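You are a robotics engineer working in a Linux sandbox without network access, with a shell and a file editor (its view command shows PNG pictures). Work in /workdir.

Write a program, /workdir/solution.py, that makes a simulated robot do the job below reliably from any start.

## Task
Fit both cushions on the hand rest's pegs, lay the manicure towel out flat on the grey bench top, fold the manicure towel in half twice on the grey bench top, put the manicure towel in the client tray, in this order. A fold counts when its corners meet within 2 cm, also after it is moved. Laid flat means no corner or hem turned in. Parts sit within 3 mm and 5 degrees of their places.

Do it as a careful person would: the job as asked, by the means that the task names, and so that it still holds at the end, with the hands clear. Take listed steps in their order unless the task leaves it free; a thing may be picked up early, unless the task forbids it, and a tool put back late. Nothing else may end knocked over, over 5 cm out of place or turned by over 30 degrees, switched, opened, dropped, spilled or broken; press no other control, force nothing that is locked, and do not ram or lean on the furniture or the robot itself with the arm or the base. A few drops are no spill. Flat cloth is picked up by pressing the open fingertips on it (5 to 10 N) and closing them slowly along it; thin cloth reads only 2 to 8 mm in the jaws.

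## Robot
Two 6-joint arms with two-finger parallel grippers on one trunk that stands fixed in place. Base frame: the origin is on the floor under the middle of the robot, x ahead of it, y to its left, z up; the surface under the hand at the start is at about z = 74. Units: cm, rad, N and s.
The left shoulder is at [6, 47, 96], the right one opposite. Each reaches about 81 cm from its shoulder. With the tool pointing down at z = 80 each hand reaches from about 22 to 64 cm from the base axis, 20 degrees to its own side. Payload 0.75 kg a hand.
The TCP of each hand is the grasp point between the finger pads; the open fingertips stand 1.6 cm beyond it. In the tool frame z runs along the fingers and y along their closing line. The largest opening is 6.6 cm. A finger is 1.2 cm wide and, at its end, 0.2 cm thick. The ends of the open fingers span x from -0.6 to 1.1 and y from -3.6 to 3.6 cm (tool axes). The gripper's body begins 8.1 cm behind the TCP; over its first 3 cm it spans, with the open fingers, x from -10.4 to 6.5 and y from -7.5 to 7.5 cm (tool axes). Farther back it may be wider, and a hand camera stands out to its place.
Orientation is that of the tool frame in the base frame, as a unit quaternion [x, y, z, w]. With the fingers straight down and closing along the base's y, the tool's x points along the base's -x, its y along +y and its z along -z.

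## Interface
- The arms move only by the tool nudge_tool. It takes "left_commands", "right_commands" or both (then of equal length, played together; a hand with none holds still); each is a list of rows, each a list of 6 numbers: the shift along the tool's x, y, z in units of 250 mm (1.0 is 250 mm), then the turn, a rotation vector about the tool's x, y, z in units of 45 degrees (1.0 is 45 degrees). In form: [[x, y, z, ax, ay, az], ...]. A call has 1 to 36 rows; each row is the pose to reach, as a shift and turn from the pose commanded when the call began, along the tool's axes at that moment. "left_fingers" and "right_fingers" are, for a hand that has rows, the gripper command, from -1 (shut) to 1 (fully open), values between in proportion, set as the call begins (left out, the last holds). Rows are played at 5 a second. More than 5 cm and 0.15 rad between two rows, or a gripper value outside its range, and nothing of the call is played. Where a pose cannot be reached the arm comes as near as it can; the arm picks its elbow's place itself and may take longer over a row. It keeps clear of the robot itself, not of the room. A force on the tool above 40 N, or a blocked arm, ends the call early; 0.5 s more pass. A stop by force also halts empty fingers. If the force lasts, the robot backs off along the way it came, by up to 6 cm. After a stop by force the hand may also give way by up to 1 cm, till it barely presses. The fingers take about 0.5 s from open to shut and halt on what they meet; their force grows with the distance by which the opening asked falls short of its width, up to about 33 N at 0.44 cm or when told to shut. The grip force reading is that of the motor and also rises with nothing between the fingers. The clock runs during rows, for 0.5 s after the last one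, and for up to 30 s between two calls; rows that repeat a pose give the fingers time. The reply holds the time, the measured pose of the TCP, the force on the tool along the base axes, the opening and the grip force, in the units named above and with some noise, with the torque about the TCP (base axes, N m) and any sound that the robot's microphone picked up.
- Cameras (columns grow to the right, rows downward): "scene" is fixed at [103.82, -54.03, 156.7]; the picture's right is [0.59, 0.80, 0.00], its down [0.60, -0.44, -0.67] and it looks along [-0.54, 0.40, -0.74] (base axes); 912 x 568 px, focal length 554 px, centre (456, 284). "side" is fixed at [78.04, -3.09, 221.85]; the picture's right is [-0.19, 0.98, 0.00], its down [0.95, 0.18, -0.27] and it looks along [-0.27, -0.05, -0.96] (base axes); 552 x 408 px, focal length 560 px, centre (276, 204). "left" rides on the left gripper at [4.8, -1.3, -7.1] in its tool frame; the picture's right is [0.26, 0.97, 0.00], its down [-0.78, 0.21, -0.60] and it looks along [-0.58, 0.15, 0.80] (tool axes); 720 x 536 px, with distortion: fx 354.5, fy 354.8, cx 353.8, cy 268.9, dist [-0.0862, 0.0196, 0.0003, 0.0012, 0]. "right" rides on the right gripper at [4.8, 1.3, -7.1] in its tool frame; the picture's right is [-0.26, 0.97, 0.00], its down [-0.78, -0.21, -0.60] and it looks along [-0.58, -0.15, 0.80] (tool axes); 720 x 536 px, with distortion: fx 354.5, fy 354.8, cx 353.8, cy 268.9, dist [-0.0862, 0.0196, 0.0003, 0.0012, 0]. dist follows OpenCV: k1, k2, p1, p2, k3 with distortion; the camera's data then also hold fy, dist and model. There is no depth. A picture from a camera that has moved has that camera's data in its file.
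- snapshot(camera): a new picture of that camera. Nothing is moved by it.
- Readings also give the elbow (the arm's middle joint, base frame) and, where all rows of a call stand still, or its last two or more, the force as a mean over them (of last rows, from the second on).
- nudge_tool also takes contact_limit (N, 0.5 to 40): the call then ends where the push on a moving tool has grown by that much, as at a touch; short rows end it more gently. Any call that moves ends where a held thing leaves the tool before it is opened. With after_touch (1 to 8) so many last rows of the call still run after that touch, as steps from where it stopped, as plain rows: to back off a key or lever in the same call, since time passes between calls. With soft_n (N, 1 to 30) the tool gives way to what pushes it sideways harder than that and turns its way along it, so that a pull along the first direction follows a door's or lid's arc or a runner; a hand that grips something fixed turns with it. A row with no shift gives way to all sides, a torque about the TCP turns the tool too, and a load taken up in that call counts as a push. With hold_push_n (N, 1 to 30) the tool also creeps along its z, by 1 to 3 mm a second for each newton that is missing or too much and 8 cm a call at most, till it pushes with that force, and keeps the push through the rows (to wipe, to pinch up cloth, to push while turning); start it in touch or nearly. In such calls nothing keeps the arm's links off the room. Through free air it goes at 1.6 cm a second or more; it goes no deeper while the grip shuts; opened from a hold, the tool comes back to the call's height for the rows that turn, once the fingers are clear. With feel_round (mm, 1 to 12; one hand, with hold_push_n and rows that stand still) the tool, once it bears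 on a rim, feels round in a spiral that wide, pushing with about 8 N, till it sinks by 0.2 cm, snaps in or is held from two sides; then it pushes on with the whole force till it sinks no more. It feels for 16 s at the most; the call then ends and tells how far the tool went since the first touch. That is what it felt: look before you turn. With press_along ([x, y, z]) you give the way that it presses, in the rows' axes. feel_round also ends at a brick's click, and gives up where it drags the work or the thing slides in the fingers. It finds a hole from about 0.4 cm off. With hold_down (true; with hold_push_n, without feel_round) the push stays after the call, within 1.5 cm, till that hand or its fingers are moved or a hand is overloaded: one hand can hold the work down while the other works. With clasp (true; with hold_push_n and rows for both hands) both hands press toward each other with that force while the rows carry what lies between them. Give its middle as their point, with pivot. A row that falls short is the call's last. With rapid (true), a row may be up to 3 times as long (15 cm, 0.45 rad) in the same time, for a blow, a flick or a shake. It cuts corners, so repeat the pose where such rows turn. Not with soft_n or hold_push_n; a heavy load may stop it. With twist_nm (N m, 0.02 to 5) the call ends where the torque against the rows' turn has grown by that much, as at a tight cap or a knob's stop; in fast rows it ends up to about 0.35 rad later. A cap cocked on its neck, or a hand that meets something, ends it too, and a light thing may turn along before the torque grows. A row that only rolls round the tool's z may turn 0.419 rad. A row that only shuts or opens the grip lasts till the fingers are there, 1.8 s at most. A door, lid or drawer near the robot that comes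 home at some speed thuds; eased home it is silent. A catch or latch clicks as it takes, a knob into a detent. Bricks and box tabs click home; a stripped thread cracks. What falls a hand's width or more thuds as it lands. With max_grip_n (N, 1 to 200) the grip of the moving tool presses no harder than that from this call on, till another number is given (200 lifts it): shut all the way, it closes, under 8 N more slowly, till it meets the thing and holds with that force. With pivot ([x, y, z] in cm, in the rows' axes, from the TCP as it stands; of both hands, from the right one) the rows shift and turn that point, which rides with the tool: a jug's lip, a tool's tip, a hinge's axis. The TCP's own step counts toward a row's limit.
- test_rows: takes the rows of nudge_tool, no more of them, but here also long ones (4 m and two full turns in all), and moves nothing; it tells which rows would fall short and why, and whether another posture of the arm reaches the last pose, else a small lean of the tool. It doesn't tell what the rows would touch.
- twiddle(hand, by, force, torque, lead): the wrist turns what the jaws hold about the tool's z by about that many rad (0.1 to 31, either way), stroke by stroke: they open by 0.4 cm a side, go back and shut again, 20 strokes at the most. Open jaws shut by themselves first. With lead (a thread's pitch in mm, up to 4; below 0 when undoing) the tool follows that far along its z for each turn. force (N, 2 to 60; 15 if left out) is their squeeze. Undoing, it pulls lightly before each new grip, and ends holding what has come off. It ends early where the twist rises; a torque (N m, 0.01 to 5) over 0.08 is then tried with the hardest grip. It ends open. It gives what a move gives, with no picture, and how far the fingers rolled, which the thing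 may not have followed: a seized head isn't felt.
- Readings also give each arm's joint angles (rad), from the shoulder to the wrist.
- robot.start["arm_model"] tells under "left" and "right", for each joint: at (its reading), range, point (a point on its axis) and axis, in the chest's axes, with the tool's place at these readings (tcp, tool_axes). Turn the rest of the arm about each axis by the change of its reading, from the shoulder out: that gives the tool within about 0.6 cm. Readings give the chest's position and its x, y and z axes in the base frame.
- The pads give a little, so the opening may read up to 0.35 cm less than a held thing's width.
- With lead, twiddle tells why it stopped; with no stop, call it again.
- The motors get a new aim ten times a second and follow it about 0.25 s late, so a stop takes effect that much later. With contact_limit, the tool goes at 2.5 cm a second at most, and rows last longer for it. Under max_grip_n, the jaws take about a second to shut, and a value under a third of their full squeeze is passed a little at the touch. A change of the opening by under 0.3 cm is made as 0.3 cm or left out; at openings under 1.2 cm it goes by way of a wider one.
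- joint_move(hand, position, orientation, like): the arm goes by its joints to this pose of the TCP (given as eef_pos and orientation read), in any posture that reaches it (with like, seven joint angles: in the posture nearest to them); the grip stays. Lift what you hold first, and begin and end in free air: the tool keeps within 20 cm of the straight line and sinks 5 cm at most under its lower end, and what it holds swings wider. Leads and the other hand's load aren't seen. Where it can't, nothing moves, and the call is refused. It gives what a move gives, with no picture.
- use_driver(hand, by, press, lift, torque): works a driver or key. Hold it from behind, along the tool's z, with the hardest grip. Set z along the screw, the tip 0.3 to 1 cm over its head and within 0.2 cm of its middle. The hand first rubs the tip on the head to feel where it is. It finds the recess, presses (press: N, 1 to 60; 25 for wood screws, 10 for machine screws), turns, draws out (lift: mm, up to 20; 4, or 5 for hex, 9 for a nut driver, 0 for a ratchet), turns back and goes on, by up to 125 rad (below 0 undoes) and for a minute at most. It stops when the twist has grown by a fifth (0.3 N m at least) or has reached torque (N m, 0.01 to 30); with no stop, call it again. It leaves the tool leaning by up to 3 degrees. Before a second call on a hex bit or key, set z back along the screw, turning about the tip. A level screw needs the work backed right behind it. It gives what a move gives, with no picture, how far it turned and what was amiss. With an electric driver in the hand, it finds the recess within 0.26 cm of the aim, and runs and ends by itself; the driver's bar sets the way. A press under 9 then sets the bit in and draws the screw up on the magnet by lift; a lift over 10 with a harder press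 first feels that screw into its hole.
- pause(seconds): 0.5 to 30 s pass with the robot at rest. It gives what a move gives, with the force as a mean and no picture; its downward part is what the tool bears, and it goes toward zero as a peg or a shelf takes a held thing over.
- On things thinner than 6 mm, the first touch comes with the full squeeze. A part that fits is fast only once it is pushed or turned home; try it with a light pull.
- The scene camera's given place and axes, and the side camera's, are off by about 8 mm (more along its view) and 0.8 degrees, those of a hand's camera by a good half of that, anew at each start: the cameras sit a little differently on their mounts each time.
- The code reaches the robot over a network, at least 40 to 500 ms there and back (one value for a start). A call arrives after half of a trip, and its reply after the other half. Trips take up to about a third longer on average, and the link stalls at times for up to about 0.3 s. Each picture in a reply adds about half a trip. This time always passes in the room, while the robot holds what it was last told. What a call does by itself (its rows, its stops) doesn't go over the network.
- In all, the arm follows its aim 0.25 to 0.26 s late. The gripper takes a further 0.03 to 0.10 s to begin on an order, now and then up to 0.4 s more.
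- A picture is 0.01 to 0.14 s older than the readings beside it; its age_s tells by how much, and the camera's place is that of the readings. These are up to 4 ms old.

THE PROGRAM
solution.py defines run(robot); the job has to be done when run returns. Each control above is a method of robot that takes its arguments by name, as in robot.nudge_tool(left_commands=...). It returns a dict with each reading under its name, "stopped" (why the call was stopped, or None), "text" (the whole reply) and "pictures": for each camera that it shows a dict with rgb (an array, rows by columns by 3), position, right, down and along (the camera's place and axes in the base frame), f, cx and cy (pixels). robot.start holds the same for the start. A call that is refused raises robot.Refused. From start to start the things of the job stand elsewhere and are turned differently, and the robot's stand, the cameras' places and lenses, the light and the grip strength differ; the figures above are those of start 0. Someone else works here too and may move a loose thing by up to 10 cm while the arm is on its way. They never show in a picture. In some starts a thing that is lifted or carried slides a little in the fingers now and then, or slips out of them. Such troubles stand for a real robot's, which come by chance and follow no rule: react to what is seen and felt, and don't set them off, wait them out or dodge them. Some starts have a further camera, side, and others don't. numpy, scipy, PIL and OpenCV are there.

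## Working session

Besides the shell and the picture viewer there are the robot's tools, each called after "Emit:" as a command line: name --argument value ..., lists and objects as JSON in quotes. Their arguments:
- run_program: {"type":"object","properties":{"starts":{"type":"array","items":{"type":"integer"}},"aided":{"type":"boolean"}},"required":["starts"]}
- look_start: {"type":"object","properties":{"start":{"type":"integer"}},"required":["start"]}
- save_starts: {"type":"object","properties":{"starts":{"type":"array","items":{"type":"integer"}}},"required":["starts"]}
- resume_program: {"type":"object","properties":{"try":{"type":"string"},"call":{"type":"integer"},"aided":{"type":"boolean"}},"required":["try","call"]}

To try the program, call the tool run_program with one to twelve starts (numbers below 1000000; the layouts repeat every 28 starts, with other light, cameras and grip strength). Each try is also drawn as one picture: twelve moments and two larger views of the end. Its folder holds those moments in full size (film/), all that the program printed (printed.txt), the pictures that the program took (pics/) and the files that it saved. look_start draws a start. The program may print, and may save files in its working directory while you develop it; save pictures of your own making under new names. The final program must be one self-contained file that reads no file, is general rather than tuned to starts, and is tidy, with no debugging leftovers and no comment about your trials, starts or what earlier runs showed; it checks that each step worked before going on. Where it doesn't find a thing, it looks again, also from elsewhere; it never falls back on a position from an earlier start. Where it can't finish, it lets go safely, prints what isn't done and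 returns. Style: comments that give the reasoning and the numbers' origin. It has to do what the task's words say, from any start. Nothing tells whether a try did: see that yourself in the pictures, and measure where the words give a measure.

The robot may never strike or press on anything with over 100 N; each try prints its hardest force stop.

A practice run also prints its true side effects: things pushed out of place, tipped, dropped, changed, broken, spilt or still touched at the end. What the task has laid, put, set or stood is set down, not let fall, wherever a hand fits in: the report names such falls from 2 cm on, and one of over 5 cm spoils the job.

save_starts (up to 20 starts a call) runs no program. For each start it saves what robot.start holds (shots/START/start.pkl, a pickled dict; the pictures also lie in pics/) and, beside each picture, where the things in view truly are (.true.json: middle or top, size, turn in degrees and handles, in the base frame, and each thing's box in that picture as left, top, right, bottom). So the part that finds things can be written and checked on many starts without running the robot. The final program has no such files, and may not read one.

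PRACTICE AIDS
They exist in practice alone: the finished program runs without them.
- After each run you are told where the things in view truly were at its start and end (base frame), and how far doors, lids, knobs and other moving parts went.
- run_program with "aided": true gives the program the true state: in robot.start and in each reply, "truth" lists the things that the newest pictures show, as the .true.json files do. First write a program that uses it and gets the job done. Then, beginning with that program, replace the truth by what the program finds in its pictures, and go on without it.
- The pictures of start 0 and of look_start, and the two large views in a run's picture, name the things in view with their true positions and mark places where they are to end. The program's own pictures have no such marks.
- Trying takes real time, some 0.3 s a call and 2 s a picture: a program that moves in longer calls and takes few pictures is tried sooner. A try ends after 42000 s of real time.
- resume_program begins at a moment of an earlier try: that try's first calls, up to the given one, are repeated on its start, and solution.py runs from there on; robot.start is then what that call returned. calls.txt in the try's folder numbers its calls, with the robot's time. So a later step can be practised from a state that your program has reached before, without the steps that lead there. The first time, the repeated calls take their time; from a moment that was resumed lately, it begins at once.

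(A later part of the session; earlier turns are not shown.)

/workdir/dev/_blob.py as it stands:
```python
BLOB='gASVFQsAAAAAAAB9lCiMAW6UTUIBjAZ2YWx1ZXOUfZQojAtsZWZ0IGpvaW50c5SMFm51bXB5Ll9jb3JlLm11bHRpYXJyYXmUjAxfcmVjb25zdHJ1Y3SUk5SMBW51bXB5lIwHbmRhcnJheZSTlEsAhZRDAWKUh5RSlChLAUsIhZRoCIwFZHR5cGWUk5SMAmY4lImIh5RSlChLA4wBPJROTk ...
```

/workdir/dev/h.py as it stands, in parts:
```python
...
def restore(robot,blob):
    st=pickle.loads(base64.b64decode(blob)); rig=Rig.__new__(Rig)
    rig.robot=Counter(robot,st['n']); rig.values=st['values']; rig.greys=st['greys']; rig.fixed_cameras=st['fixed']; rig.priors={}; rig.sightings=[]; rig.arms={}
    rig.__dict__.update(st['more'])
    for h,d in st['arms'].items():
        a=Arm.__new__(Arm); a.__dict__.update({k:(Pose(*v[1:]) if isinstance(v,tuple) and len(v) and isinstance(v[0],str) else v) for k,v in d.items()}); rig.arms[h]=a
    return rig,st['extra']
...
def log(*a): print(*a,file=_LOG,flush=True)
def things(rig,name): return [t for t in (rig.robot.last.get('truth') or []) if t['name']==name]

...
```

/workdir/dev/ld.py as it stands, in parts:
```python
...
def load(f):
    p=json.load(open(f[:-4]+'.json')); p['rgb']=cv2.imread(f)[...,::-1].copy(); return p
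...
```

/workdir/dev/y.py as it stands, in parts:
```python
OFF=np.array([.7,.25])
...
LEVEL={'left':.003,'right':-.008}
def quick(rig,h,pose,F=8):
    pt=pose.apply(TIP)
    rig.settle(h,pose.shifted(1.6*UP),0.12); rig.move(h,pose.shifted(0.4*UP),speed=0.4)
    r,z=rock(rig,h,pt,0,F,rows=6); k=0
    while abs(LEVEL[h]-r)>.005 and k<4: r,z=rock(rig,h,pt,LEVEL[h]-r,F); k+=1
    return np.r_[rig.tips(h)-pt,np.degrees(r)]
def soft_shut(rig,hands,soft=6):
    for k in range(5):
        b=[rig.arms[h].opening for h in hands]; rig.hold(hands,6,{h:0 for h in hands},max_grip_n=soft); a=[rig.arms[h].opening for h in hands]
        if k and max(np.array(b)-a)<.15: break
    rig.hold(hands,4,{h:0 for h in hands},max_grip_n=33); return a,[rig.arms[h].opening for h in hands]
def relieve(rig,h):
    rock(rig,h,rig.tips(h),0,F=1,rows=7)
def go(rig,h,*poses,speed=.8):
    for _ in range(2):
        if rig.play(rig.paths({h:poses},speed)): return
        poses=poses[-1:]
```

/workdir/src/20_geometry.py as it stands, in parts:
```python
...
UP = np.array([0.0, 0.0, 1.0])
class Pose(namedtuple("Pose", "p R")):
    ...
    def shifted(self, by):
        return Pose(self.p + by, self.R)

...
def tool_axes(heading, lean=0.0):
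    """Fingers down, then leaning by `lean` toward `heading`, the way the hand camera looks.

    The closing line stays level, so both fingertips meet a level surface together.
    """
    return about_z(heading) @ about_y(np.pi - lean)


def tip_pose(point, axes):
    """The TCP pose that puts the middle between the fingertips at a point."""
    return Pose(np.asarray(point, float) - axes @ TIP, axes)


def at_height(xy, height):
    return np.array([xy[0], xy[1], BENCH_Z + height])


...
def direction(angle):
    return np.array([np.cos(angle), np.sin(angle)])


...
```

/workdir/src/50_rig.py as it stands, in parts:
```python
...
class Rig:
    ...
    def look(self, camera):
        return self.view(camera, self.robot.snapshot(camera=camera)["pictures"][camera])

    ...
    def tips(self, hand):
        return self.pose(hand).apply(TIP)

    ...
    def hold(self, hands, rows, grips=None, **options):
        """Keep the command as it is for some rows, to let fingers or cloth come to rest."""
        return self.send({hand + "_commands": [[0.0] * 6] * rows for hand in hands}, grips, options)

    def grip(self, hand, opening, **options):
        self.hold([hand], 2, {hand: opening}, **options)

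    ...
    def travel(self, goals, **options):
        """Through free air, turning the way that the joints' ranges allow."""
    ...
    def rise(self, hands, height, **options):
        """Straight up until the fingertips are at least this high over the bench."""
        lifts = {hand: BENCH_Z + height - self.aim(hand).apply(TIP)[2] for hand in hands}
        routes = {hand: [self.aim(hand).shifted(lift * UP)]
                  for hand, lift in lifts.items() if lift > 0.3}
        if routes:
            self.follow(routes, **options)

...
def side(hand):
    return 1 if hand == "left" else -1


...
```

```bash
cd /workdir; cat dev/y.py dev/t14.py dev/t1.py; cat b.sh r.sh p.sh m.sh crop.sh z.sh dev/ld.py; cat dev/p.py
```

```text
OFF=np.array([.7,.25])
def roll_of(rig,h): return np.arcsin(rig.pose(h).R[2,1])
def rock(rig,h,point,by,F=8,rows=2):
    R=rig.pose(h).R; axis=R.T@unit(np.cross(R[:,1],UP)); down=unit(point-rig.arms[h].shoulder)
    way=unit(np.cross(np.cross(UP,down),down)); way*=-np.sign(way[2])
    shift=R.T@((point-rig.tips(h))*[1,1,0])
    rig.send({h+'_commands':[list(shift/25)+list(axis*by/(np.pi/4))]*rows},None,dict(hold_push_n=F,press_along=(R.T@way).tolist(),pivot=TIP.tolist()))
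    return roll_of(rig,h),rig.tips(h)[2]-74
def press(rig,hand,pose,F=8):
    pt=pose.apply(TIP); E=lambda: rig.tips(hand)-pt
    rig.settle(hand,pose.shifted(1.6*UP),0.12)
    rig.move(hand,pose.shifted(0.4*UP),speed=0.4); b=E()
    r,z=rock(rig,hand,pt,0,rows=6); c=E(); r0=r
    r1,z1=rock(rig,hand,pt,.035-r); d=E(); r2,z2=rock(rig,hand,pt,-.04-r1); r=r2; e=E()
    level=(r1+r2)/2+(z2-z1)/(rig.arms[hand].opening+.7); k=0
    while abs(level-r)>.005 and k<4: r,z=rock(rig,hand,pt,level-r); k+=1
    log('  press',hand,b,c,d,e,E(),'first %.1f level %.1f roll %.1f'%tuple(np.degrees([r0,level,r])),k,rig.arms[hand].force)
def shut(rig,hands,soft=6):
    rig.hold(hands,14,{h:0 for h in hands},max_grip_n=soft); a=[rig.arms[h].opening for h in hands]
    rig.hold(hands,4,{h:0 for h in hands},max_grip_n=33); log('  shut',a,[rig.arms[h].opening for h in hands],np.degrees([roll_of(rig,h) for h in hands]))
def pair(rig,grips,xy,height,yaw,tilt=0):
    out={}
    for h,(along,axes) in grips.items():
        arm=rig.arms[h]; point=at_height(np.array(xy)+along*direction(yaw+np.pi/2),height)
        poses=[tip_pose(point,about_z(yaw)@about_y(-t)@axes) for t in np.radians(sorted(np.arange(-66,67,3),key=lambda t:abs(t-tilt)))]
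        out[h]=next((p for p in poses if arm.ease(p)>0.3),max(poses,key=arm.ease))
    return out
def run_two(rig,goals,speed=2):
    rig.follow({h:[g[h] for g in goals] for h in HANDS},speed=speed)
def span(rig): return norm(rig.tips('left')-rig.tips('right'))
def lay(rig,G,end_xy,yaw,L,ramp=10,end=.6,speed=2.5,top=1.0,tilt=0):
    P=lambda d,hh: pair(rig,G,np.array(end_xy)+d*direction(yaw),hh,yaw,tilt)
    run_two(rig,[P(L-2.5+ramp,L+5)],2); rig.hold(HANDS,3); run_two(rig,[P(L-2.5+ramp,L+top)],1); tw(rig,'start'); log('span',span(rig))
    run_two(rig,[P(L-2.5+ramp/2,L+top/2-1.25),P(L-2.5,L-2.5),P((L-1.5)/2,(L-1)/2),P(1,1.5)],speed); run_two(rig,[P(0,end)],1)
    k=tw(rig,'laid'); log(dist(k),np.degrees([np.arccos(-rig.pose(h).R[2,2]) for h in HANDS]),'span',span(rig))
def let_go(rig,tag):
    rig.hold(HANDS,4,{h:2.5 for h in HANDS})
    rig.follow({h:[rig.pose(h).shifted(-4*rig.pose(h).R[:,2]),rig.pose(h).shifted(-4*rig.pose(h).R[:,2]+[0,8*side(h),10])] for h in HANDS},speed=1.5)
    rig.park(); k=tw(rig,tag); log('DIST',dist(k)); rig.look('side'); return k
def dist(c): return np.array([norm(c[i]-c[j]) for i,j in ((0,3),(1,2),(0,1),(3,2),(0,2),(1,3))])
def pat(rig,h,xy,F=8):
    pose=level_pose(rig,h,at_height(xy,0),bearing(rig,h,xy),0,0,[rest_obstacle(rig)])
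    rig.travel({h:pose.shifted(5*UP)},grips={h:0}); rig.move(h,pose.shifted(.4*UP),speed=.8)
    rig.hold([h],6,hold_push_n=F,press_along=(pose.R.T@-UP).tolist()); rig.move(h,rig.pose(h).shifted(5*UP),speed=1.5)
def hang(rig,P,yaw,height,pull):
    T={h:rig.tips(h)[:2] for h in HANDS}; c=(T['left']+T['right'])/2
    d=norm(P['left'].apply(TIP)-P['right'].apply(TIP))
    grips=lambda d:{h:(side(h)*d/2,about_z(-yaw)@P[h].R) for h in HANDS}
    run_two(rig,[pair(rig,grips(d),c,hh,yaw) for hh in (4,height-1)],1.5); s0=span(rig)
    run_two(rig,[pair(rig,grips(d+pull),c,height,yaw)],.5); rig.hold(HANDS,3)
    k=tw(rig,'hang'); L=rig.tips('left')[2]-k[:,2].mean(); log('L',L,dist(k),'span',d,s0,span(rig))
    return grips(span(rig)),c,L
def fold1(rig,pl,pr,end_xy,op=5,ramp=10,pull=1.2):
    yaw=angle_of(pl-pr)-np.pi/2; pts={'left':pl,'right':pr}
    P={h:level_pose(rig,h,at_height(pts[h],0),yaw-side(h)*np.pi/2,0,op,period=2*np.pi) for h in HANDS}
    rig.travel({h:P[h].shifted(5*UP) for h in HANDS},grips={h:op for h in HANDS},max_grip_n=33)
    for h in HANDS: press(rig,h,P[h])
    tw(rig,'pressed'); shut(rig,HANDS); tw(rig,'pinched')
    G,c,L=hang(rig,P,yaw,18,pull)
    lay(rig,G,end_xy,0,12.2,ramp); return let_go(rig,'fold 1')
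def fold2(rig,pn,pf,op=5,ln=10,pull=.5,tilt=25):
    yaw=angle_of(pf-pn)
    P={'left':tip_pose(at_height(pn,0),tool_axes(yaw+np.pi,-np.radians(ln))),'right':tip_pose(at_height(pf,0),tool_axes(yaw,0))}
    log('ease',np.array([rig.arms[h].ease(P[h]) for h in HANDS]))
    rig.travel({'right':P['right'].shifted(5*UP),'left':P['left'].shifted([0,18,8])},grips={h:op for h in HANDS},max_grip_n=33)
    press(rig,'right',P['right'])
    rig.move('left',P['left'].shifted([-1,0,4]),P['left'].shifted(2*UP),speed=1.5)
    press(rig,'left',P['left']); tw(rig,'pressed')
    shut(rig,HANDS); tw(rig,'pinched')
    G,c,L=hang(rig,P,yaw+np.pi/2,24,pull)
    lay(rig,G,(c[0],-14),np.pi/2,18.4,end=.8,tilt=tilt); return let_go(rig,'fold 2')
LEVEL={'left':.003,'right':-.008}
def quick(rig,h,pose,F=8):
    pt=pose.apply(TIP)
    rig.settle(h,pose.shifted(1.6*UP),0.12); rig.move(h,pose.shifted(0.4*UP),speed=0.4)
    r,z=rock(rig,h,pt,0,F,rows=6); k=0
    while abs(LEVEL[h]-r)>.005 and k<4: r,z=rock(rig,h,pt,LEVEL[h]-r,F); k+=1
    return np.r_[rig.tips(h)-pt,np.degrees(r)]
def soft_shut(rig,hands,soft=6):
    for k in range(5):
        b=[rig.arms[h].opening for h in hands]; rig.hold(hands,6,{h:0 for h in hands},max_grip_n=soft); a=[rig.arms[h].opening for h in hands]
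        if k and max(np.array(b)-a)<.15: break
    rig.hold(hands,4,{h:0 for h in hands},max_grip_n=33); return a,[rig.arms[h].opening for h in hands]
def relieve(rig,h):
    rock(rig,h,rig.tips(h),0,F=1,rows=7)
def go(rig,h,*poses,speed=.8):
    for _ in range(2):
        if rig.play(rig.paths({h:poses},speed)): return
        poses=poses[-1:]
@guarded
def run(robot):
    rig,_=restore(robot,BLOB); LEVEL['right']=.006; LEVEL['left']=.004
    y=-4.45+DY; pn,pf=np.array([33.4,y]),np.array([XF,y]); op=OP
    P={'left':tip_pose(at_height(pn,0),tool_axes(np.pi,-np.radians(12))),'right':tip_pose(at_height(pf,0),tool_axes(0,0))}
    rig.travel({'right':P['right'].shifted(5*UP),'left':P['left'].shifted([0,18,8])},grips={h:op for h in HANDS},max_grip_n=33)
    a=quick(rig,'right',P['right'],F)
    rig.move('left',P['left'].shifted([-1,0,4]),P['left'].shifted(2*UP),speed=1.5)
    b=quick(rig,'left',P['left'],F)
    j=soft_shut(rig,HANDS,SOFT); k0=tw(rig,'pinched')
    for h in HANDS: relieve(rig,h)
    G,c,L=hang(rig,P,np.pi/2,24,.3); k=np.array(things(rig,'manicure towel')[0]['own_corners']); j2=[rig.arms[h].opening for h in HANDS]
    log('RES',OP,DY,XF,F,SOFT,'err',a,b,'jaws',j,j2,'drawn',k0[:,1],'hang',dist(k),k[:,2]-74)
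    if max(dist(k)[:2])<4:
        lay(rig,G,(c[0],-14),np.pi/2,18.4,end=.8,tilt=25); k=let_go(rig,'fold 2'); log('RES laid',dist(k),k.tolist())
@guarded
def run(robot):
    rig=Rig(Counter(robot))
    calibrate(rig); show_cal(rig); checkpoint(rig,'cal')
    fit_cushions(rig)
    rig.park(); checkpoint(rig,'cush')
#!/bin/bash
cd /workdir; cat src/[1-9]*.py "$@" > solution.py; python3 -m py_compile solution.py
#!/bin/bash
# r.sh RUN CHECKPOINT devfile : build a resume program
cd /workdir; echo "BLOB='$(base64 -w0 runs/$1/cp_$2.pkl)'" > dev/_blob.py; ./b.sh dev/h.py dev/_blob.py "${@:3}"
python3 -c "
import pickle; print('call',pickle.load(open('runs/$1/cp_$2.pkl','rb'))['n'])"
#!/bin/bash
# p.sh "params" : print the last run's RES lines, then build the next variant
cd /workdir; R=$(ls runs | tail -1); grep -hE "^RES|Error|Failed" runs/$R/log.txt | sed "s/^/$R /" | cut -c1-330
[ -n "$1" ] && { echo "$1" > dev/p.py; ./r.sh $(cat dev/cur) >/dev/null; }; true
#!/bin/bash
# m.sh RUN cols width [first] [last] : montage of a run's pictures
cd /workdir; F=$(ls runs/$1/pics/*.png | grep -v '/000_' | sort -V | sed -n "${4:-1},${5:-40}p"); python3 mont.py v/a.png $2 $3 $F
#!/bin/bash
# crop.sh RUN cols first last : scene pictures cropped round the towel, others scaled
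cd /workdir; python3 - "$@" <<'P'
import sys,glob,os,cv2,numpy as np
run,cols=sys.argv[1],int(sys.argv[2]); a=int(sys.argv[3]) if len(sys.argv)>3 else 1; b=int(sys.argv[4]) if len(sys.argv)>4 else 99
fs=sorted((f for f in glob.glob(f'runs/{run}/pics/*.png') if '/000_' not in f),key=lambda f:int(os.path.basename(f).split('_')[0]))[a-1:b]
W=1500//cols; H=W*3//4; out=[]
for f in fs:
    im=cv2.imread(f)
    if 'scene' in f or 'side' in f:
        l=np.log(cv2.GaussianBlur(im,(0,0),2).astype(float)+6); m=((l[...,0]-l[...,1])>.13)&((l[...,2]+l[...,0]-2*l[...,1])>.35)
        n,lab,st,_=cv2.connectedComponentsWithStats(m.astype(np.uint8))
        if n>1:
            x,y,w,h,_=st[1+st[1:,4].argmax()]; w2=int(max(w,h*4/3)*1.3+30); cx,cy=x+w/2,y+h/2
            im=cv2.getRectSubPix(im,(w2,w2*3//4),(float(cx),float(cy)))
    im=cv2.resize(im,(W,H),interpolation=cv2.INTER_CUBIC); cv2.putText(im,os.path.basename(f)[:-4],(4,16),0,.55,(0,255,255),1); out.append(im)
out+=[np.zeros_like(out[0])]*(-len(out)%cols)
cv2.imwrite('v/a.png',np.vstack([np.hstack(out[i:i+cols]) for i in range(0,len(out),cols)]))
P
#!/bin/bash
# z.sh RUN cols x0 y0 x1 y1 : crops of the hand pictures, brightened
cd /workdir; python3 - "$@" <<'P'
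import sys,glob,os,cv2,numpy as np
run,cols=sys.argv[1],int(sys.argv[2]); x0,y0,x1,y1=map(int,sys.argv[3:7])
fs=sorted((f for f in glob.glob(f'runs/{run}/pics/*.png') if '/000_' not in f and ('left' in f or 'right' in f)),key=lambda f:int(os.path.basename(f).split('_')[0]))
if len(sys.argv)>7: fs=fs[int(sys.argv[7])-1:int(sys.argv[8])]
W=1500//cols; H=W*(y1-y0)//(x1-x0); out=[]
for f in fs:
    im=cv2.imread(f)[y0:y1,x0:x1]; im=(255*(im/255.)**.6).astype(np.uint8)
    im=cv2.resize(im,(W,H),interpolation=cv2.INTER_CUBIC); cv2.putText(im,os.path.basename(f)[:-4],(4,16),0,.55,(0,255,255),1); out.append(im)
out+=[np.zeros_like(out[0])]*(-len(out)%cols)
cv2.imwrite('v/a.png',np.vstack([np.hstack(out[i:i+cols]) for i in range(0,len(out),cols)]))
P
import sys,pickle,glob,json,os,time
for _f in sorted(glob.glob('/workdir/src/[1-9]*.py')): exec(compile(open(_f).read(),_f,'exec'))
np.set_printoptions(precision=2,suppress=True,linewidth=200)
from mont import montage
def load(f):
    p=json.load(open(f[:-4]+'.json')); p['rgb']=cv2.imread(f)[...,::-1].copy(); return p
def start(s): return pickle.load(open(f'/workdir/shots/{s}/start.pkl','rb'))
def truth(s):
    T=[]
    for f in glob.glob(f'/workdir/shots/{s}/pics/*.true.json'):
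        for t in json.load(open(f))['things']:
            t.pop('box',None)
            if t not in T: T.append(t)
    return T
def bgr(v,g=1): return np.clip(v.rgb*g,0,255).astype(np.uint8)[...,::-1].copy()
def dots(im,u,c,r=1):
    for x in np.atleast_2d(u): 
        if np.all(abs(x)<1e4): cv2.circle(im,tuple(np.round(x).astype(int)),r,c,-1)

def load_run(run,cp='cal'):
    st=pickle.load(open(f'{run}/cp_{cp}.pkl','rb')); rig=Rig.__new__(Rig)
    rig.values=st['values']; rig.greys=st['greys']; rig.fixed_cameras=st['fixed']; rig.priors={}; rig.sightings=[]; rig.arms={}
    rig.__dict__.update(st['more'])
    for h,d in st['arms'].items():
        a=Arm.__new__(Arm); a.__dict__.update({k:(Pose(*v[1:]) if isinstance(v,tuple) and len(v) and isinstance(v[0],str) else v) for k,v in d.items()}); rig.arms[h]=a
    L=pickle.load(open(f'{run}/looks.pkl','rb'))
    fs=sorted((f for f in glob.glob(f'{run}/pics/*.png') if '/000_' not in f),key=lambda f:int(os.path.basename(f).split('_')[0]))
    for l,f in zip(L,fs[-len(L):]): l['file']=f
    return rig,L
def log(*a): pass
def draw(im,view,shape,pose,c):
    for part in shape:
        h=cv2.convexHull((lambda l:(l[:,:2]/np.maximum(l[:,2:],.5)))((view.pose.inverse()@pose).apply(part)).astype(np.float32))[:,0]
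        h=np.concatenate([np.linspace(a,b,12) for a,b in zip(h,np.roll(h,-1,0))])
        u=view.distort(h)*view.focal+view.centre
        cv2.polylines(im,[np.round(u*8).astype(np.int32)],True,c,1,cv2.LINE_AA,3)
OP,DY,XF,F,SOFT=6.6,-0.1,44.4,8,12
```

```bash
cd /workdir; for f in t6 t7a t8 t9 t10 t11 t12 t13; do echo "## $f"; cat dev/$f.py | cut -c1-260; done; ls runs | tr '\n' ' '
```

```text
## t6
@guarded
def run(robot):
    rig,_=restore(robot,BLOB); x0=29.7; yc=-6.2; n=x0+4
    mx=43.5+.7; d=39.6-2*3.0
    for h in HANDS:
        for k in range(3):
            pinch_at(rig,h,np.array([mx,yc+side(h)*(d/2-k*.5)]),0,4.0+k*.5,0); tw(rig,'pinched'); rig.look(h)
            if rig.arms[h].opening>.08: break
    d=norm((rig.tips('left')-rig.tips('right'))[:2])-.8
    B=lambda x,hh: {h:reach_pose(rig,h,at_height((x,yc+side(h)*d/2),hh),0,0) for h in HANDS}
    run_two(rig,[B(mx,18)],1.5); rig.hold(HANDS,4); c=tw(rig,'hang'); L=rig.tips('left')[2]-c[:,2].mean(); log('L',L)
    run_two(rig,[B(n+L+11,L+3)],1.5); rig.hold(HANDS,4)
    run_two(rig,[B(n+L+10,L+1.5),B(n+L-4,L-3),B(n+1,1.5)],2.5); run_two(rig,[B(n,.5)],1); tw(rig,'laid')
    rig.hold(HANDS,4,{h:3 for h in HANDS}); rig.rise(HANDS,10,speed=1.5); rig.park(); c=tw(rig,'fold 1'); rig.look('side')
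    fx=c[:,0].mean()+.7; my=c[:,1].mean()+.25
    X={'right':fx-1.6,'left':fx-13.6+2.2}
    for h in ('right','left'):
        for k in range(3):
            pinch_at(rig,h,np.array([X[h]+side(h)*k*.5,my]),-side(h)*np.pi/2,4.5,.72); tw(rig,'pinched'); rig.look(h)
            if rig.arms[h].opening>.08: break
    Q=lambda y,hh: {h:reach_pose(rig,h,at_height((X[h]+side(h)*.4,y),hh),-side(h)*np.pi/2,.72) for h in HANDS}
    run_two(rig,[Q(my,23)],1.5); rig.hold(HANDS,4); c=tw(rig,'hang 2'); L=rig.tips('left')[2]-c[:,2].mean(); log('L',L)
    run_two(rig,[Q(-19,L+3)],1.5); rig.hold(HANDS,4)
    run_two(rig,[Q(-18,L+1.5),Q(-6,L-3),Q(L-10,1.5)],2.5); run_two(rig,[Q(L-9,.9)],1); tw(rig,'laid 2')
    rig.hold(HANDS,4,{h:3 for h in HANDS}); rig.rise(HANDS,10,speed=1.5); rig.park(); c=tw(rig,'fold 2'); rig.look('side')
## t7a
def roll(rig,h): return np.degrees(np.arcsin(rig.pose(h).R[2,1]))
def cs(rig):
    rig.look('scene'); return np.array(things(rig,'manicure towel')[0]['own_corners'])
def trial(rig,h,xy,hd,op,idx,ax,F=8,mode='fast'):
    pose=level_pose(rig,h,at_height(xy,0),hd,0,op)
    rig.travel({h:pose.shifted(4*UP)},grips={h:op},max_grip_n=33); rig.settle(h,pose.shifted(1.7*UP),.25); r0=roll(rig,h)
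    c0=cs(rig)
    rig.move(h,pose.shifted(0.4*UP),speed=0.6)
    pr={"hold_push_n":F,"press_along":(pose.R.T@-UP).tolist()}
    rig.hold([h],6,**pr); r1=roll(rig,h); t1=rig.tips(h)-pose.apply(TIP); T0=rig.robot.last['time']
    if mode=='fast': rig.hold([h],8,{h:0},max_grip_n=33,**pr)
    elif mode=='steps':
        for o in np.arange(op-.4,1.3,-.4): rig.hold([h],1,{h:o},**pr)
        rig.hold([h],6,{h:0},max_grip_n=33,**pr)
    else:
        rig.hold([h],16,{h:0},max_grip_n=mode,**pr); log('   soft jaws',rig.arms[h].opening); rig.hold([h],4,{h:0},max_grip_n=33,**pr)
    j=rig.arms[h].opening; t2=rig.tips(h)-pose.apply(TIP); T=rig.robot.last['time']-T0
    c1=cs(rig); d=(c1-c0)[idx,ax]*[-1,1]
    rig.hold([h],6,{h:op},**pr); rig.move(h,rig.pose(h).shifted(8*UP),speed=2)
    log(h,xy,mode,'F',F,'lean %.0f op %.1f | roll %.1f %.1f | jaws %.2f %.1fs'%(np.degrees(np.arccos(-pose.R[2,2])),op,r0,r1,j,T),'tip',t1,'slid',(t2-t1)[:2],'drawn',d,'DIFF %.1f'%(d[0]-d[1]))
def pat(rig,h,xy,F=8):
    pose=level_pose(rig,h,at_height(xy,0),bearing(rig,h,xy),0,0,[rest_obstacle(rig)])
    rig.travel({h:pose.shifted(5*UP)},grips={h:0}); rig.move(h,pose.shifted(.4*UP),speed=.8)
    rig.hold([h],6,hold_push_n=F,press_along=(pose.R.T@-UP).tolist()); rig.move(h,rig.pose(h).shifted(5*UP),speed=1.5)
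def series(robot,mode,F,op):
    rig,_=restore(robot,BLOB)
    trial(rig,'left',np.array([44.2,11.7]),-np.pi/2,op,[3,0],0,F,mode)
    trial(rig,'right',np.array([44.2,-24.2]),np.pi/2,op,[2,1],0,F,mode)
    rig.park(['right']); c=cs(rig)
    trial(rig,'left',np.array([32.8,-4.]),0,op,[0,1],1,F,mode); rig.park(['left'])
    trial(rig,'right',np.array([32.8,-13.]),0,op,[0,1],1,F,mode)
    return rig
## t8
@guarded
def run(robot):
    rig,_=restore(robot,BLOB); Y={'left':11.9,'right':-22.6}
    def B(x,hh,s=0): return {h:reach_pose(rig,h,at_height((x,Y[h]),hh),-side(h)*np.pi/4-(s*np.pi/2 if h=='left' else 0),.1*(1-s)) for h in HANDS}
    run_two(rig,[B(32,8),B(28,15)],1.5); c=tw(rig,'dragged'); f=c[2:,0].mean()+.7
    run_two(rig,[B(f-13,13,.3),B(f-7,9,.7),B(f-2.6,3,1)],1.5); rig.hold(HANDS,3); tw(rig,'over'); rig.look('left'); rig.look('right')
    rig.hold(HANDS,4,{h:4 for h in HANDS}); tw(rig,'open'); rig.rise(HANDS,10,speed=1.5); rig.park(); c=tw(rig,'classic'); rig.look('side')
    for h,i in (('left',3),('right',2)):
        rig.travel({h:rig.gaze(h,at_height(c[i,:2]+OFF,0),bearing(rig,h,c[i]),0.15,20)}); rig.look(h); rig.park([h])
## t9
@guarded
def run(robot):
    rig,_=restore(robot,BLOB)
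    # spread the jaws on the bench, then iron outward
    for h in HANDS:
        p=rig.pose(h); rig.move(h,p.shifted((BENCH_Z+0.3-rig.tips(h)[2])*UP),speed=.6)
    rig.hold(HANDS,4,{h:2.0 for h in HANDS}); tw(rig,'open')
    P={h:rig.pose(h).shifted((BENCH_Z-0.1-rig.tips(h)[2])*UP) for h in HANDS}
    for k in (1,2):
        rig.follow({h:[P[h].shifted(k*np.array([-.7,side(h)*1.5,0]))] for h in HANDS},speed=.4,pressing=True); tw(rig,'ironed'); log(rig.arms['left'].force,rig.arms['right'].force)
    rig.rise(HANDS,10,speed=1.5); rig.park(); c=tw(rig,'free'); rig.look('side')
    for h,i in (('left',0),('right',1)):
        rig.travel({h:rig.gaze(h,at_height(c[i,:2]+OFF,0),bearing(rig,h,c[i]),0.15,20)}); rig.look(h); rig.park([h])
## t10
def nudge(rig,h,xy,by,F):
    pose=level_pose(rig,h,at_height(xy,0),bearing(rig,h,xy),0,0,[rest_obstacle(rig)])
    rig.travel({h:pose.shifted(4*UP)},grips={h:0}); rig.settle(h,pose.shifted(2*UP),.25); c0=tw(rig,'before')
    rig.move(h,pose.shifted(.7*UP),speed=.6)
    pr={"hold_push_n":F,"press_along":(pose.R.T@-UP).tolist()}
    rig.hold([h],6,**pr); t0=rig.tips(h)
    step=pose.R.T@np.r_[by,0]
    rig.send({h+'_commands':[list(step*s/25)+[0,0,0] for s in (.15,.3,.45,.6,.75,.9,1,1)]},None,pr)
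    t1=rig.tips(h); f=rig.arms[h].force
    rig.move(h,rig.pose(h).shifted(4*UP),speed=1); c1=tw(rig,'after')
    log('NUDGE',h,xy,by,F,'z %.2f'%(t0[2]-74),'went',t1-t0,f,'moved',(c1-c0)[:,:2].ravel())
@guarded
def run(robot):
    rig,_=restore(robot,BLOB); h='left'
    rig.travel({h:rig.gaze(h,at_height((46.6,13.4),0),bearing(rig,h,(46,13)),0.15,20)}); rig.look(h)
    nudge(rig,h,np.array([44,10.]),np.array([1.5,0]),2)
    nudge(rig,h,np.array([37,10.]),np.array([-1.5,0]),2)
    nudge(rig,h,np.array([44,10.]),np.array([0,1.5]),6)
    rig.travel({h:rig.gaze(h,at_height((46.6,13.4),0),bearing(rig,h,(46,13)),0.15,20)},grips={h:6.6}); rig.look(h); rig.park([h]); h='right'
    rig.travel({h:rig.gaze(h,at_height((47,-24),0),bearing(rig,h,(47,-24)),0.15,20)}); rig.look(h)
    nudge(rig,h,np.array([37,-20.]),np.array([-1.5,0]),5)
    nudge(rig,h,np.array([43,-6.]),np.array([1.5,0]),1)
    rig.park(); tw(rig,'end')
## t11
@guarded
def run(robot):
    rig,_=restore(robot,BLOB)
    fold2(rig,np.array([33.2,-4.7]),np.array([43.3,-4.7]),op=6,ln=14)
## t12
@guarded
def run(robot):
    rig,_=restore(robot,BLOB); c=tw(rig,'start')[:,:2]+OFF
    pts={'left':np.array([c[3,0]-13.9,c[3,1]-1.7]),'right':np.array([c[2,0]-13.9,c[2,1]+1.7])}; op=5
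    P={h:tip_pose(at_height(pts[h],0),tool_axes(-side(h)*np.pi/2)) for h in HANDS}
    rig.travel({h:P[h].shifted(5*UP) for h in HANDS},grips={h:op for h in HANDS},max_grip_n=33)
    for h in HANDS:
        press(rig,h,P[h])
        for by in (1.5,1.5,1.5,1.5,-3,-1.5,-1.5,-1.5,-1.5,-1.5,-1.5,3,1.5,1.5):
            r,z=rock(rig,h,np.radians(by)); log(h,by,'roll %.2f z %.3f'%(np.degrees(r),z),rig.tips(h)[:2],rig.arms[h].force,np.array(rig.robot.last[h+'_ft_torque']))
    tw(rig,'rocked')
## t13
@guarded
def run(robot):
    rig,_=restore(robot,BLOB); h='right'; op=4.0; y=-4.3
    P=tip_pose(at_height((44.6,y),0),tool_axes(np.pi,0))
    rig.travel({h:P.shifted(5*UP)},grips={h:op},max_grip_n=33); rig.look(h)
    log(quick(rig,h,P)); log(soft_shut(rig,[h],12)); relieve(rig,h); log(rig.tips(h))
    go(rig,h,P.shifted(2*UP)); log(rig.tips(h)); rig.look(h)
    go(rig,h,P.shifted([-3,0,2]),P.shifted([-3,0,1])); log(rig.tips(h)); rig.look(h)
    rig.grip(h,3); go(rig,h,P.shifted([-3,0,4]),P.shifted(5*UP)); rig.look(h)
    log(dist(tw(rig,'exposed')))
003_start0 004_start0 005_start12 005_start2 005_start9 006_start0 006_start21 006_start4 007_start0 007_start21 007_start4 008_start0 008_start1 008_start10 008_start12 008_start2 008_start20 008_start25 008_start3 008_start5 008_start6 008_start7 008_start9 009_start0 009_start3 010_start0 011_start0 011_start1 011_start10 011_start25 011_start3 011_start7 012_start0 012_start7 013_start20 013_start5 013_start7 014_start5 015_start5 016_start5 017_start5 018_start5 019_start5 020_start5 021_start5 022_start5 023_start5 024_start5 025_start5 026_start5 027_start5 028_start5 029_start5 030_start5 031_start5 032_start5 033_start5 034_start5 035_start5 036_start5 037_start5 038_start5 039_start5 040_start5 041_start5 042_start5 043_start5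 044_start5 045_start5 046_start5 047_start5 048_start5 049_start5 050_start5 051_start5 052_start5 053_start5 054_start5 055_start5 056_start5 
```

```bash
cd /workdir; cat runs/055_start5/log.txt | cut -c1-400; ls runs/055_start5 runs/055_start5/pics; ./crop.sh 055_start5 3
```

```text
pinched n 346 corners [[44.6, 12.7, 74.5], [44.2, -22.0, 74.1], [44.8, -22.0, 74.8], [45.5, 11.4, 74.3]] open 0.45 top 76.1 jaws [0.33, 0.37] tips [33.43 -4.39 74.58] [44.4  -4.52 74.46]
hang n 352 corners [[44.2, -2.9, 79.9], [44.1, -3.2, 79.8], [44.8, -5.8, 80.2], [46.6, -2.6, 82.1]] open 0.08 top 99.7 jaws [0.26, 0.35] tips [33.51 -4.32 98.51] [44.32 -4.22 98.28]
L 18.005455328409596 [3.27 2.72 0.33 4.13 2.98 3.45] span 11.0 10.612531472324818 10.812434830861537
RES 5.15 -0.1 44.4 16 33 err [-0.03 -0.02  0.48  0.3 ] [ 0.01 -0.    0.59  0.42] jaws ([0.33, 0.37], [0.33, 0.37]) [0.26, 0.35] drawn [ 12.7 -22.  -22.   11.4] hang [3.27 2.72 0.33 4.13 2.98 3.45] [5.9 5.8 6.2 8.1]
start n 356 corners [[42.7, 13.2, 75.1], [43.9, 13.9, 75.0], [44.7, 11.3, 75.2], [45.8, 13.8, 77.9]] open 0.08 top 94.7 jaws [0.22, 0.35] tips [33.41 12.04 93.72] [44.5  11.81 93.6 ]
span 11.087810691669567
laid n 359 corners [[43.0, 5.3, 74.7], [44.1, 4.6, 74.5], [44.7, 3.6, 74.1], [45.4, 3.0, 74.6]] open 0.25 top 76.9 jaws [0.24, 0.42] tips [ 33.77 -13.98  75.  ] [ 44.28 -13.47  75.35]
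[3.33 1.23 1.32 1.05 2.48 2.06] [35.02 24.73] span 10.531842784803398
fold 2 n 364 corners [[44.4, 5.9, 74.7], [45.4, 5.0, 74.5], [45.8, 4.0, 74.1], [46.5, 3.2, 74.6]] open 0.27 top 76.5 jaws [6.53, 6.6] tips [29.95 35.89 98.12] [ 30.04 -36.06  98.43]
DIST [3.42 1.15 1.36 1.17 2.44 2.11]
RES laid [3.42 1.15 1.36 1.17 2.44 2.11] [[44.4, 5.9, 74.7], [45.4, 5.0, 74.5], [45.8, 4.0, 74.1], [46.5, 3.2, 74.6]]
runs/055_start5:
calls.txt
cp_346.pkl
cp_352.pkl
cp_356.pkl
cp_359.pkl
cp_364.pkl
film
film.png
log.txt
looks.pkl
pics
printed.txt
solution.py

runs/055_start5/pics:
376_scene.json
376_scene.png
401_scene.json
401_scene.png
407_scene.json
407_scene.png
411_scene.json
411_scene.png
414_scene.json
414_scene.png
419_scene.json
419_scene.png
420_side.json
420_side.png
```

View /workdir/v/a.png

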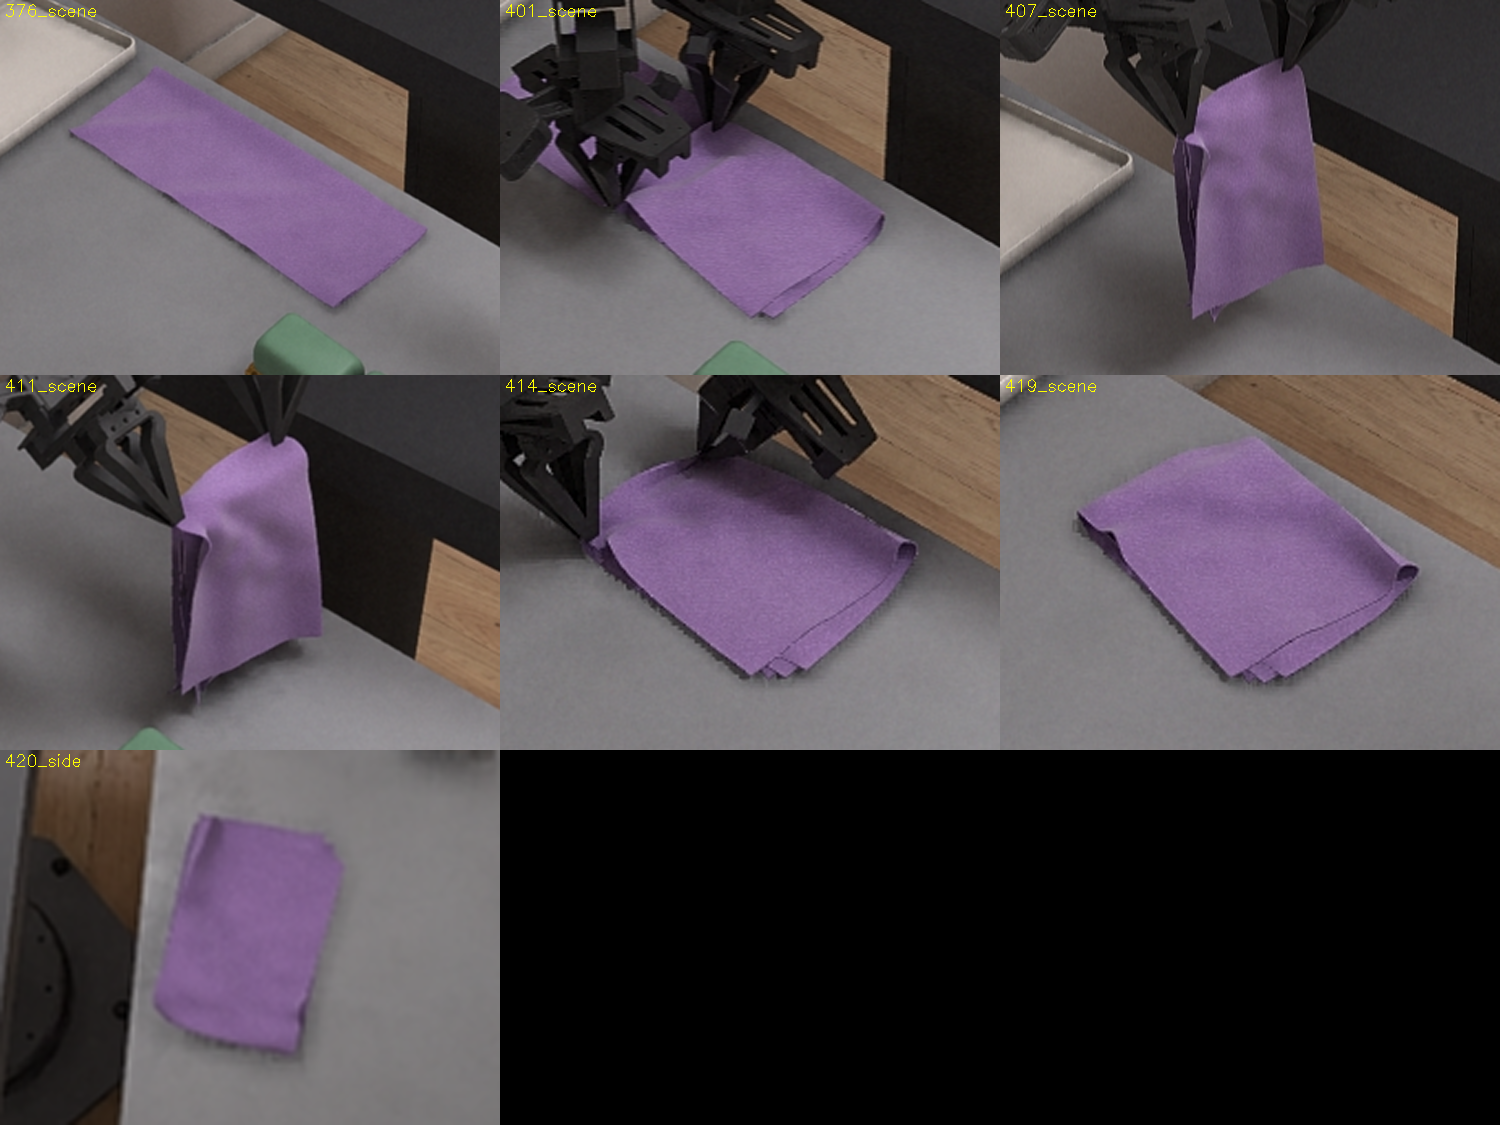

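```bash
cd /workdir; for r in 023 024 025 026 033 034 035 036; do echo "## $r"; grep -E "DIST|^laid|^fold|^classic|^over|^open|^hang|shut|^pinched" runs/${r}_start5/log.txt | cut -c1-200; done
```

```text
## 023
  shut [0.57 0.59 0.77] [-7.3 -7.8 14.8] 0.33
  shut [ 0.55 -0.46  0.7 ] [-2.2  5.5 12.6] 0.0
  shut [0.48 0.3  0.66] [-4.7 -4.  12.1] 0.44
## 024
## 025
  shut [ 0.56 -0.33  0.33] [-0.3 -0.3 11.2] 0.88
pinched n 269 corners [[31.6, 13.4, 75.5], [30.8, -24.4, 76.3], [57.4, -26.0, 74.6], [56.1, 13.6, 74.2]] open 0.94 top 77.0 jaws [0.86, 6.6] tips [44.34 10.67 75.88] [ 30.11 -36.11  98.45]
  shut [0.34 0.27 0.37] [-3.5 -1.  13.2] 0.48
pinched n 277 corners [[31.1, 12.0, 75.5], [31.9, -26.1, 76.3], [56.7, -26.2, 74.4], [55.9, 12.6, 74.2]] open 0.89 top 77.6 jaws [0.88, 0.2] tips [44.35 10.16 76.48] [ 44.12 -22.79  76.31]
## 026
  shut [ 0.56 -0.33  0.33] [-0.3 -0.3 11.2] 0.88
pinched n 270 corners [[31.6, 13.4, 75.4], [30.8, -24.4, 76.3], [57.4, -26.1, 74.6], [56.0, 13.6, 74.2]] open 0.94 top 77.6 jaws [0.86, 6.6] tips [44.44 10.41 76.49] [ 30.13 -36.1   98.5 ]
  shut [0.57 0.31 0.4 ] [-1.8 -1.6 13.7] 0.44
pinched n 278 corners [[31.2, 12.1, 75.4], [31.9, -26.1, 76.3], [56.9, -26.2, 74.4], [55.4, 12.9, 74.2]] open 0.89 top 77.8 jaws [0.88, 0.29] tips [44.21 10.16 76.85] [ 44.33 -22.78  76.34]
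## 033
## 034
  shut [0.55, 0.92] [0.33, 0.33] [array([35.04, -6.64, 74.65]), array([46.13, -5.5 , 74.49])]
pinched n 304 corners [[44.8, 12.3, 74.2], [46.5, -21.1, 74.1], [48.9, -22.9, 74.7], [45.2, 12.3, 74.2]] open 0.47 top 76.0 jaws [0.33, 0.33] tips [35.04 -6.64 74.65] [46.13 -5.5  74.49]
hang n 307 corners [[46.3, -5.4, 76.5], [44.0, -5.2, 77.8], [46.1, -8.0, 77.1], [46.8, -5.4, 77.4]] open 0.06 top 96.5 jaws [0.31, 0.33] tips [35.3  -5.92 95.5 ] [45.74 -6.25 95.13]
laid n 315 corners [[44.5, -8.5, 77.8], [43.2, -7.0, 79.4], [43.0, -10.2, 78.7], [45.2, -9.4, 78.6]] open 0.07 top 98.9 jaws [0.29, 0.26] tips [37.9  -2.12 97.93] [ 44.88 -10.6   96.68]
fold 2 n 320 corners [[44.7, -10.1, 74.1], [43.4, -8.4, 75.1], [45.2, -11.0, 74.1], [48.3, -9.2, 74.1]] open 0.16 top 80.6 jaws [6.6, 6.58] tips [30.   36.04 98.17] [ 30.05 -36.01  97.98]
DIST [3.71 3.32 2.36 3.58 1.03 5.06]
## 035
## 036
laid n 313 corners [[48.4, -11.9, 74.1], [46.3, -11.5, 74.4], [48.5, -13.3, 74.9], [49.2, -10.3, 74.1]] open 0.25 top 76.6 jaws [0.31, 0.24] tips [35.36  3.87 74.82] [46.09  4.06 75.48]
fold 2 n 319 corners [[48.3, -12.5, 74.1], [46.2, -12.1, 74.4], [48.4, -13.9, 74.9], [49.1, -10.9, 74.1]] open 0.27 top 76.5 jaws [6.6, 6.6] tips [30.09 35.95 98.17] [ 29.97 -35.95  98.56]
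DIST [1.79 2.89 2.16 3.18 1.62 3.15]
```

```bash
cd /workdir; cat runs/055_start5/printed.txt | tail -20; cat dev/b2.py; python3 - <<'P'
import json,glob
for f in glob.glob('shots/5/pics/*scene.true.json'):
    for t in json.load(open(f))['things']: print({k:v for k,v in t.items() if k!='box'})
P
```

```text
from ld import *
def rect(half,n=12):
    c=np.array([[1,1],[-1,1],[-1,-1],[1,-1],[1,1]])*half
    return np.concatenate([np.linspace(a,b,n,endpoint=False) for a,b in zip(c,c[1:])])
def rot(p,a): return p@about_z(a)[:2,:2].T
for s in range(28):
    T={t['name']:t for t in truth(s)}
    r=T['hand rest']; t=T.get('client tray') or T['tray']; tc=np.array(t.get('centre',t.get('top'))[:2]); x0=r['centre'][0]-25
    obs=np.r_[rot(rect(REST_HALF,20),np.radians(r['yaw']))+r['centre'][:2],rot(rect(TRAY_HALF,40),np.radians(t['yaw']))+tc]
    out=[]
    for yaws in ([0],np.arange(-25,26,2.5)):
        best=(-9,)
        for a in np.radians(yaws):
            dx=13*np.cos(a)+19*abs(np.sin(a))
            for x in max(x0+1.5,23)+dx+np.arange(0,5):
                for y in np.arange(-20,8,.25):
                    c=box_distance(rot(obs-[x,y],-a),np.array([13,19])).min()
                    best=max(best,(round(min(c,3)-.01*(x-dx)+.01*x0,2),round(x,1),y,round(np.degrees(a))))
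        out.append(best)
    print(s,'x0',x0,'rest y',r['centre'][1],'tray',tc,t['yaw'],*[np.array(o) for o in out])
{'name': 'cushion', 'centre': [39.5, 39.2, 75.8], 'size': [8.6, 5.2, 3.6], 'yaw': 127.0, 'tilt': 0, 'foot_top_z': [74.0, 77.6]}
{'name': 'cushion', 'centre': [43.4, 11.7, 75.8], 'size': [8.6, 5.2, 3.6], 'yaw': -27.0, 'tilt': 0, 'foot_top_z': [74.0, 77.6]}
{'name': 'manicure towel', 'centre': [51.1, -9.8, 76.1], 'corners': [[40.4, -8.0, 74.5], [54.4, -24.0, 77.5], [59.3, -11.9, 74.7], [50.0, 2.5, 74.1]], 'top_z': 80.8, 'own_corners': [[51.1, 1.2, 74.1], [40.4, -8.0, 74.5], [57.4, -20.4, 74.1], [57.5, -4.6, 75.6]], 'lies_open': 0.27}
{'name': 'grey bench top', 'top': [58.0, -10.0, 74.0], 'size': [128.0, 58.0], 'yaw': -90.0}
{'name': 'tray', 'top': [44.2, -34.8, 74.4], 'size': [21.4, 27.4], 'yaw': -88.0}
{'name': 'hand rest', 'centre': [54.0, 24.5, 77.1], 'size': [18.0, 6.4, 6.2], 'yaw': -90.0, 'tilt': 0, 'foot_top_z': [74.0, 80.2]}
{'name': 'client tray', 'centre': [44.2, -34.8, 75.1], 'size': [22.0, 28.0, 2.2], 'yaw': -88.0, 'tilt': 0, 'foot_top_z': [74.0, 76.2]}
```

```bash
cd /workdir; cat > dev/t15.py <<'E'
def cs(rig):
    rig.look('scene'); return np.array(things(rig,'manicure towel')[0]['own_corners'])
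def trial(rig,h,kind,depth,op,bias=0,F=8,side_in=1.3):
    idx=[0,3] if h=='left' else [1,2]; s=side(h)
    c0=cs(rig)[idx]; st=c0[:,:2].mean(0)+OFF
    if kind=='diag': hd=s*np.pi/4; xy=st-depth*direction(hd); sg=0
    if kind=='end': hd=0; xy=st-[side_in,s*(depth-op/2)]; sg=-s       # depth: inner finger from the edge
    if kind=='hem': hd=s*np.pi/2; xy=st-[depth-op/2,s*side_in]; sg=s
    P=tip_pose(at_height(xy,0),tool_axes(hd,0)); LEVEL[h]={'left':.004,'right':.004}[h]+sg*np.radians(bias)
    rig.travel({h:P.shifted(5*UP)},grips={h:op},max_grip_n=33)
    a=quick(rig,h,P,F); rig.look(h); j=soft_shut(rig,[h],12); relieve(rig,h)
    inw=np.array([-1.5,-s*1.5,0])
    go(rig,h,P.shifted(2*UP),P.shifted(8*UP+inw),speed=1.5); j2=rig.arms[h].opening; rig.look(h); c1=cs(rig)[idx]; t=rig.tips(h)
    go(rig,h,P.shifted(3*UP),P.shifted(.8*UP-.3*inw),speed=1.5); rig.hold([h],3,{h:3.5}); go(rig,h,P.shifted(6*UP),speed=2); c2=cs(rig)[idx]
    log('RES',h,kind,depth,op,bias,F,'err',a,'jaws',j,j2,'before',c0[1]-c0[0],'held',c1[0]-t+np.r_[OFF,0],c1[1]-t+np.r_[OFF,0],'after',c2[1]-c2[0],'moved',c2.mean(0)-c0.mean(0))
@guarded
def run(robot):
    rig,_=restore(robot,BLOB)
    for t in TRIALS:
        try: trial(rig,*t)
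        except Failed as e: log('RES',t,e); rig.grip(t[0],4); rig.rise([t[0]],8)
E
echo "042_start5 322 dev/y.py dev/p.py dev/t15.py" > dev/cur; ./p.sh "TRIALS=[('left','diag',2.2,6.0),('right','diag',3.0,4.0),('left','end',3.0,4.0,3),('right','end',3.0,4.0,3)]"
```

```text
056_start5 RES 6.6 -0.1 44.4 8 12 err [-0.01 -0.01  0.51  0.3 ] [0.04 0.05 0.59 0.31] jaws ([0.35, 1.25], [0.33, 1.06]) [0.31, 1.01] drawn [ 12.3 -21.9 -22.1  12. ] hang [10.48  5.92  3.82  3.42  9.43  7.13] [3.  3.3 6.2 7.6]
```

Emit:
resume_program --try "042_start5" --call 322 --aided true

```text
start 5: the program ran to its end; ended at 601 s after 84 calls; force stops 0; side effects: none; picture: runs/057_start5/film.png
truly, at the start (base frame, cm): cushion middle [39.5, 39.2, 75.8], turned 127.0 degrees; cushion middle [43.4, 11.7, 75.8], turned -27.0 degrees; manicure towel middle [51.1, -9.8, 76.1], its own corners [[51.1, 1.2, 74.1], [40.4, -8.0, 74.5], [57.4, -20.4, 74.1], [57.5, -4.6, 75.6]], 27% lying open; grey bench top top [58.0, -10.0, 74.0], turned -90.0 degrees; tray top [44.2, -34.8, 74.4], turned -88.0 degrees; hand rest middle [54.0, 24.5, 77.1], turned -90.0 degrees; client tray middle [44.2, -34.8, 75.1], turned -88.0 degrees
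truly, at the end (base frame, cm): cushion middle [54.2, 28.9, 80.8], turned -90.0 degrees; cushion middle [54.2, 20.0, 80.8], turned -90.0 degrees; manicure towel middle [40.3, -4.8, 74.3], its own corners [[45.9, 13.9, 75.3], [46.5, -23.8, 74.1], [48.3, -23.4, 75.2], [46.1, 14.2, 75.8]], 50% lying open; grey bench top top [58.0, -10.0, 74.0], turned -90.0 degrees; tray top [45.2, -38.5, 74.4], turned -84.0 degrees; hand rest middle [54.2, 24.5, 77.1], turned -90.0 degrees; client tray middle [45.2, -38.5, 75.1], turned -84.0 degrees
```

```bash
cd /workdir; ./p.sh; R=$(ls runs | tail -1); ./z.sh $R 4 160 60 560 380
```

```text
057_start5 RES left diag 2.2 6.0 0 8 err [-0.07 -0.01  0.17  0.31] jaws ([0.31], [0.26]) 0.26 before [ 0.5 -0.1  0.2] held [1.26 1.48 0.96] [1.36 1.28 1.26] after [-0.2 -0.1  0.3] moved [-1.35  1.7   0.15]
057_start5 RES right diag 3.0 4.0 0 8 err [ 0.   -0.01  0.47  0.2 ] jaws ([0.26], [0.24]) 0.24 before [ 0.8 -0.2  0.6] held [ 3.73 -3.96 -7.18] [ 2.03 -2.46  0.62] after [0.4 0.1 2.1] moved [ 0.2  -0.85  0.75]
057_start5 RES left end 3.0 4.0 3 8 err [ 0.22 -0.11  0.26 -2.9 ] jaws ([0.77], [0.77]) 0.24 before [ 0.2 -0.5  0. ] held [0.4  0.28 1.27] [0.2  0.18 2.07] after [-0.2  0.5  0.9] moved [0.5  1.2  1.65]
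057_start5 RES right end 3.0 4.0 3 8 err [0.2  0.19 0.48 3.02] jaws ([0.22], [0.22]) 0.22 before [2.1 1.3 0.9] held [ 2.52 -3.66 -7.08] [2.82 0.44 1.52] after [1.8 0.4 1.1] moved [ 0.55 -1.85  0.1 ]
```

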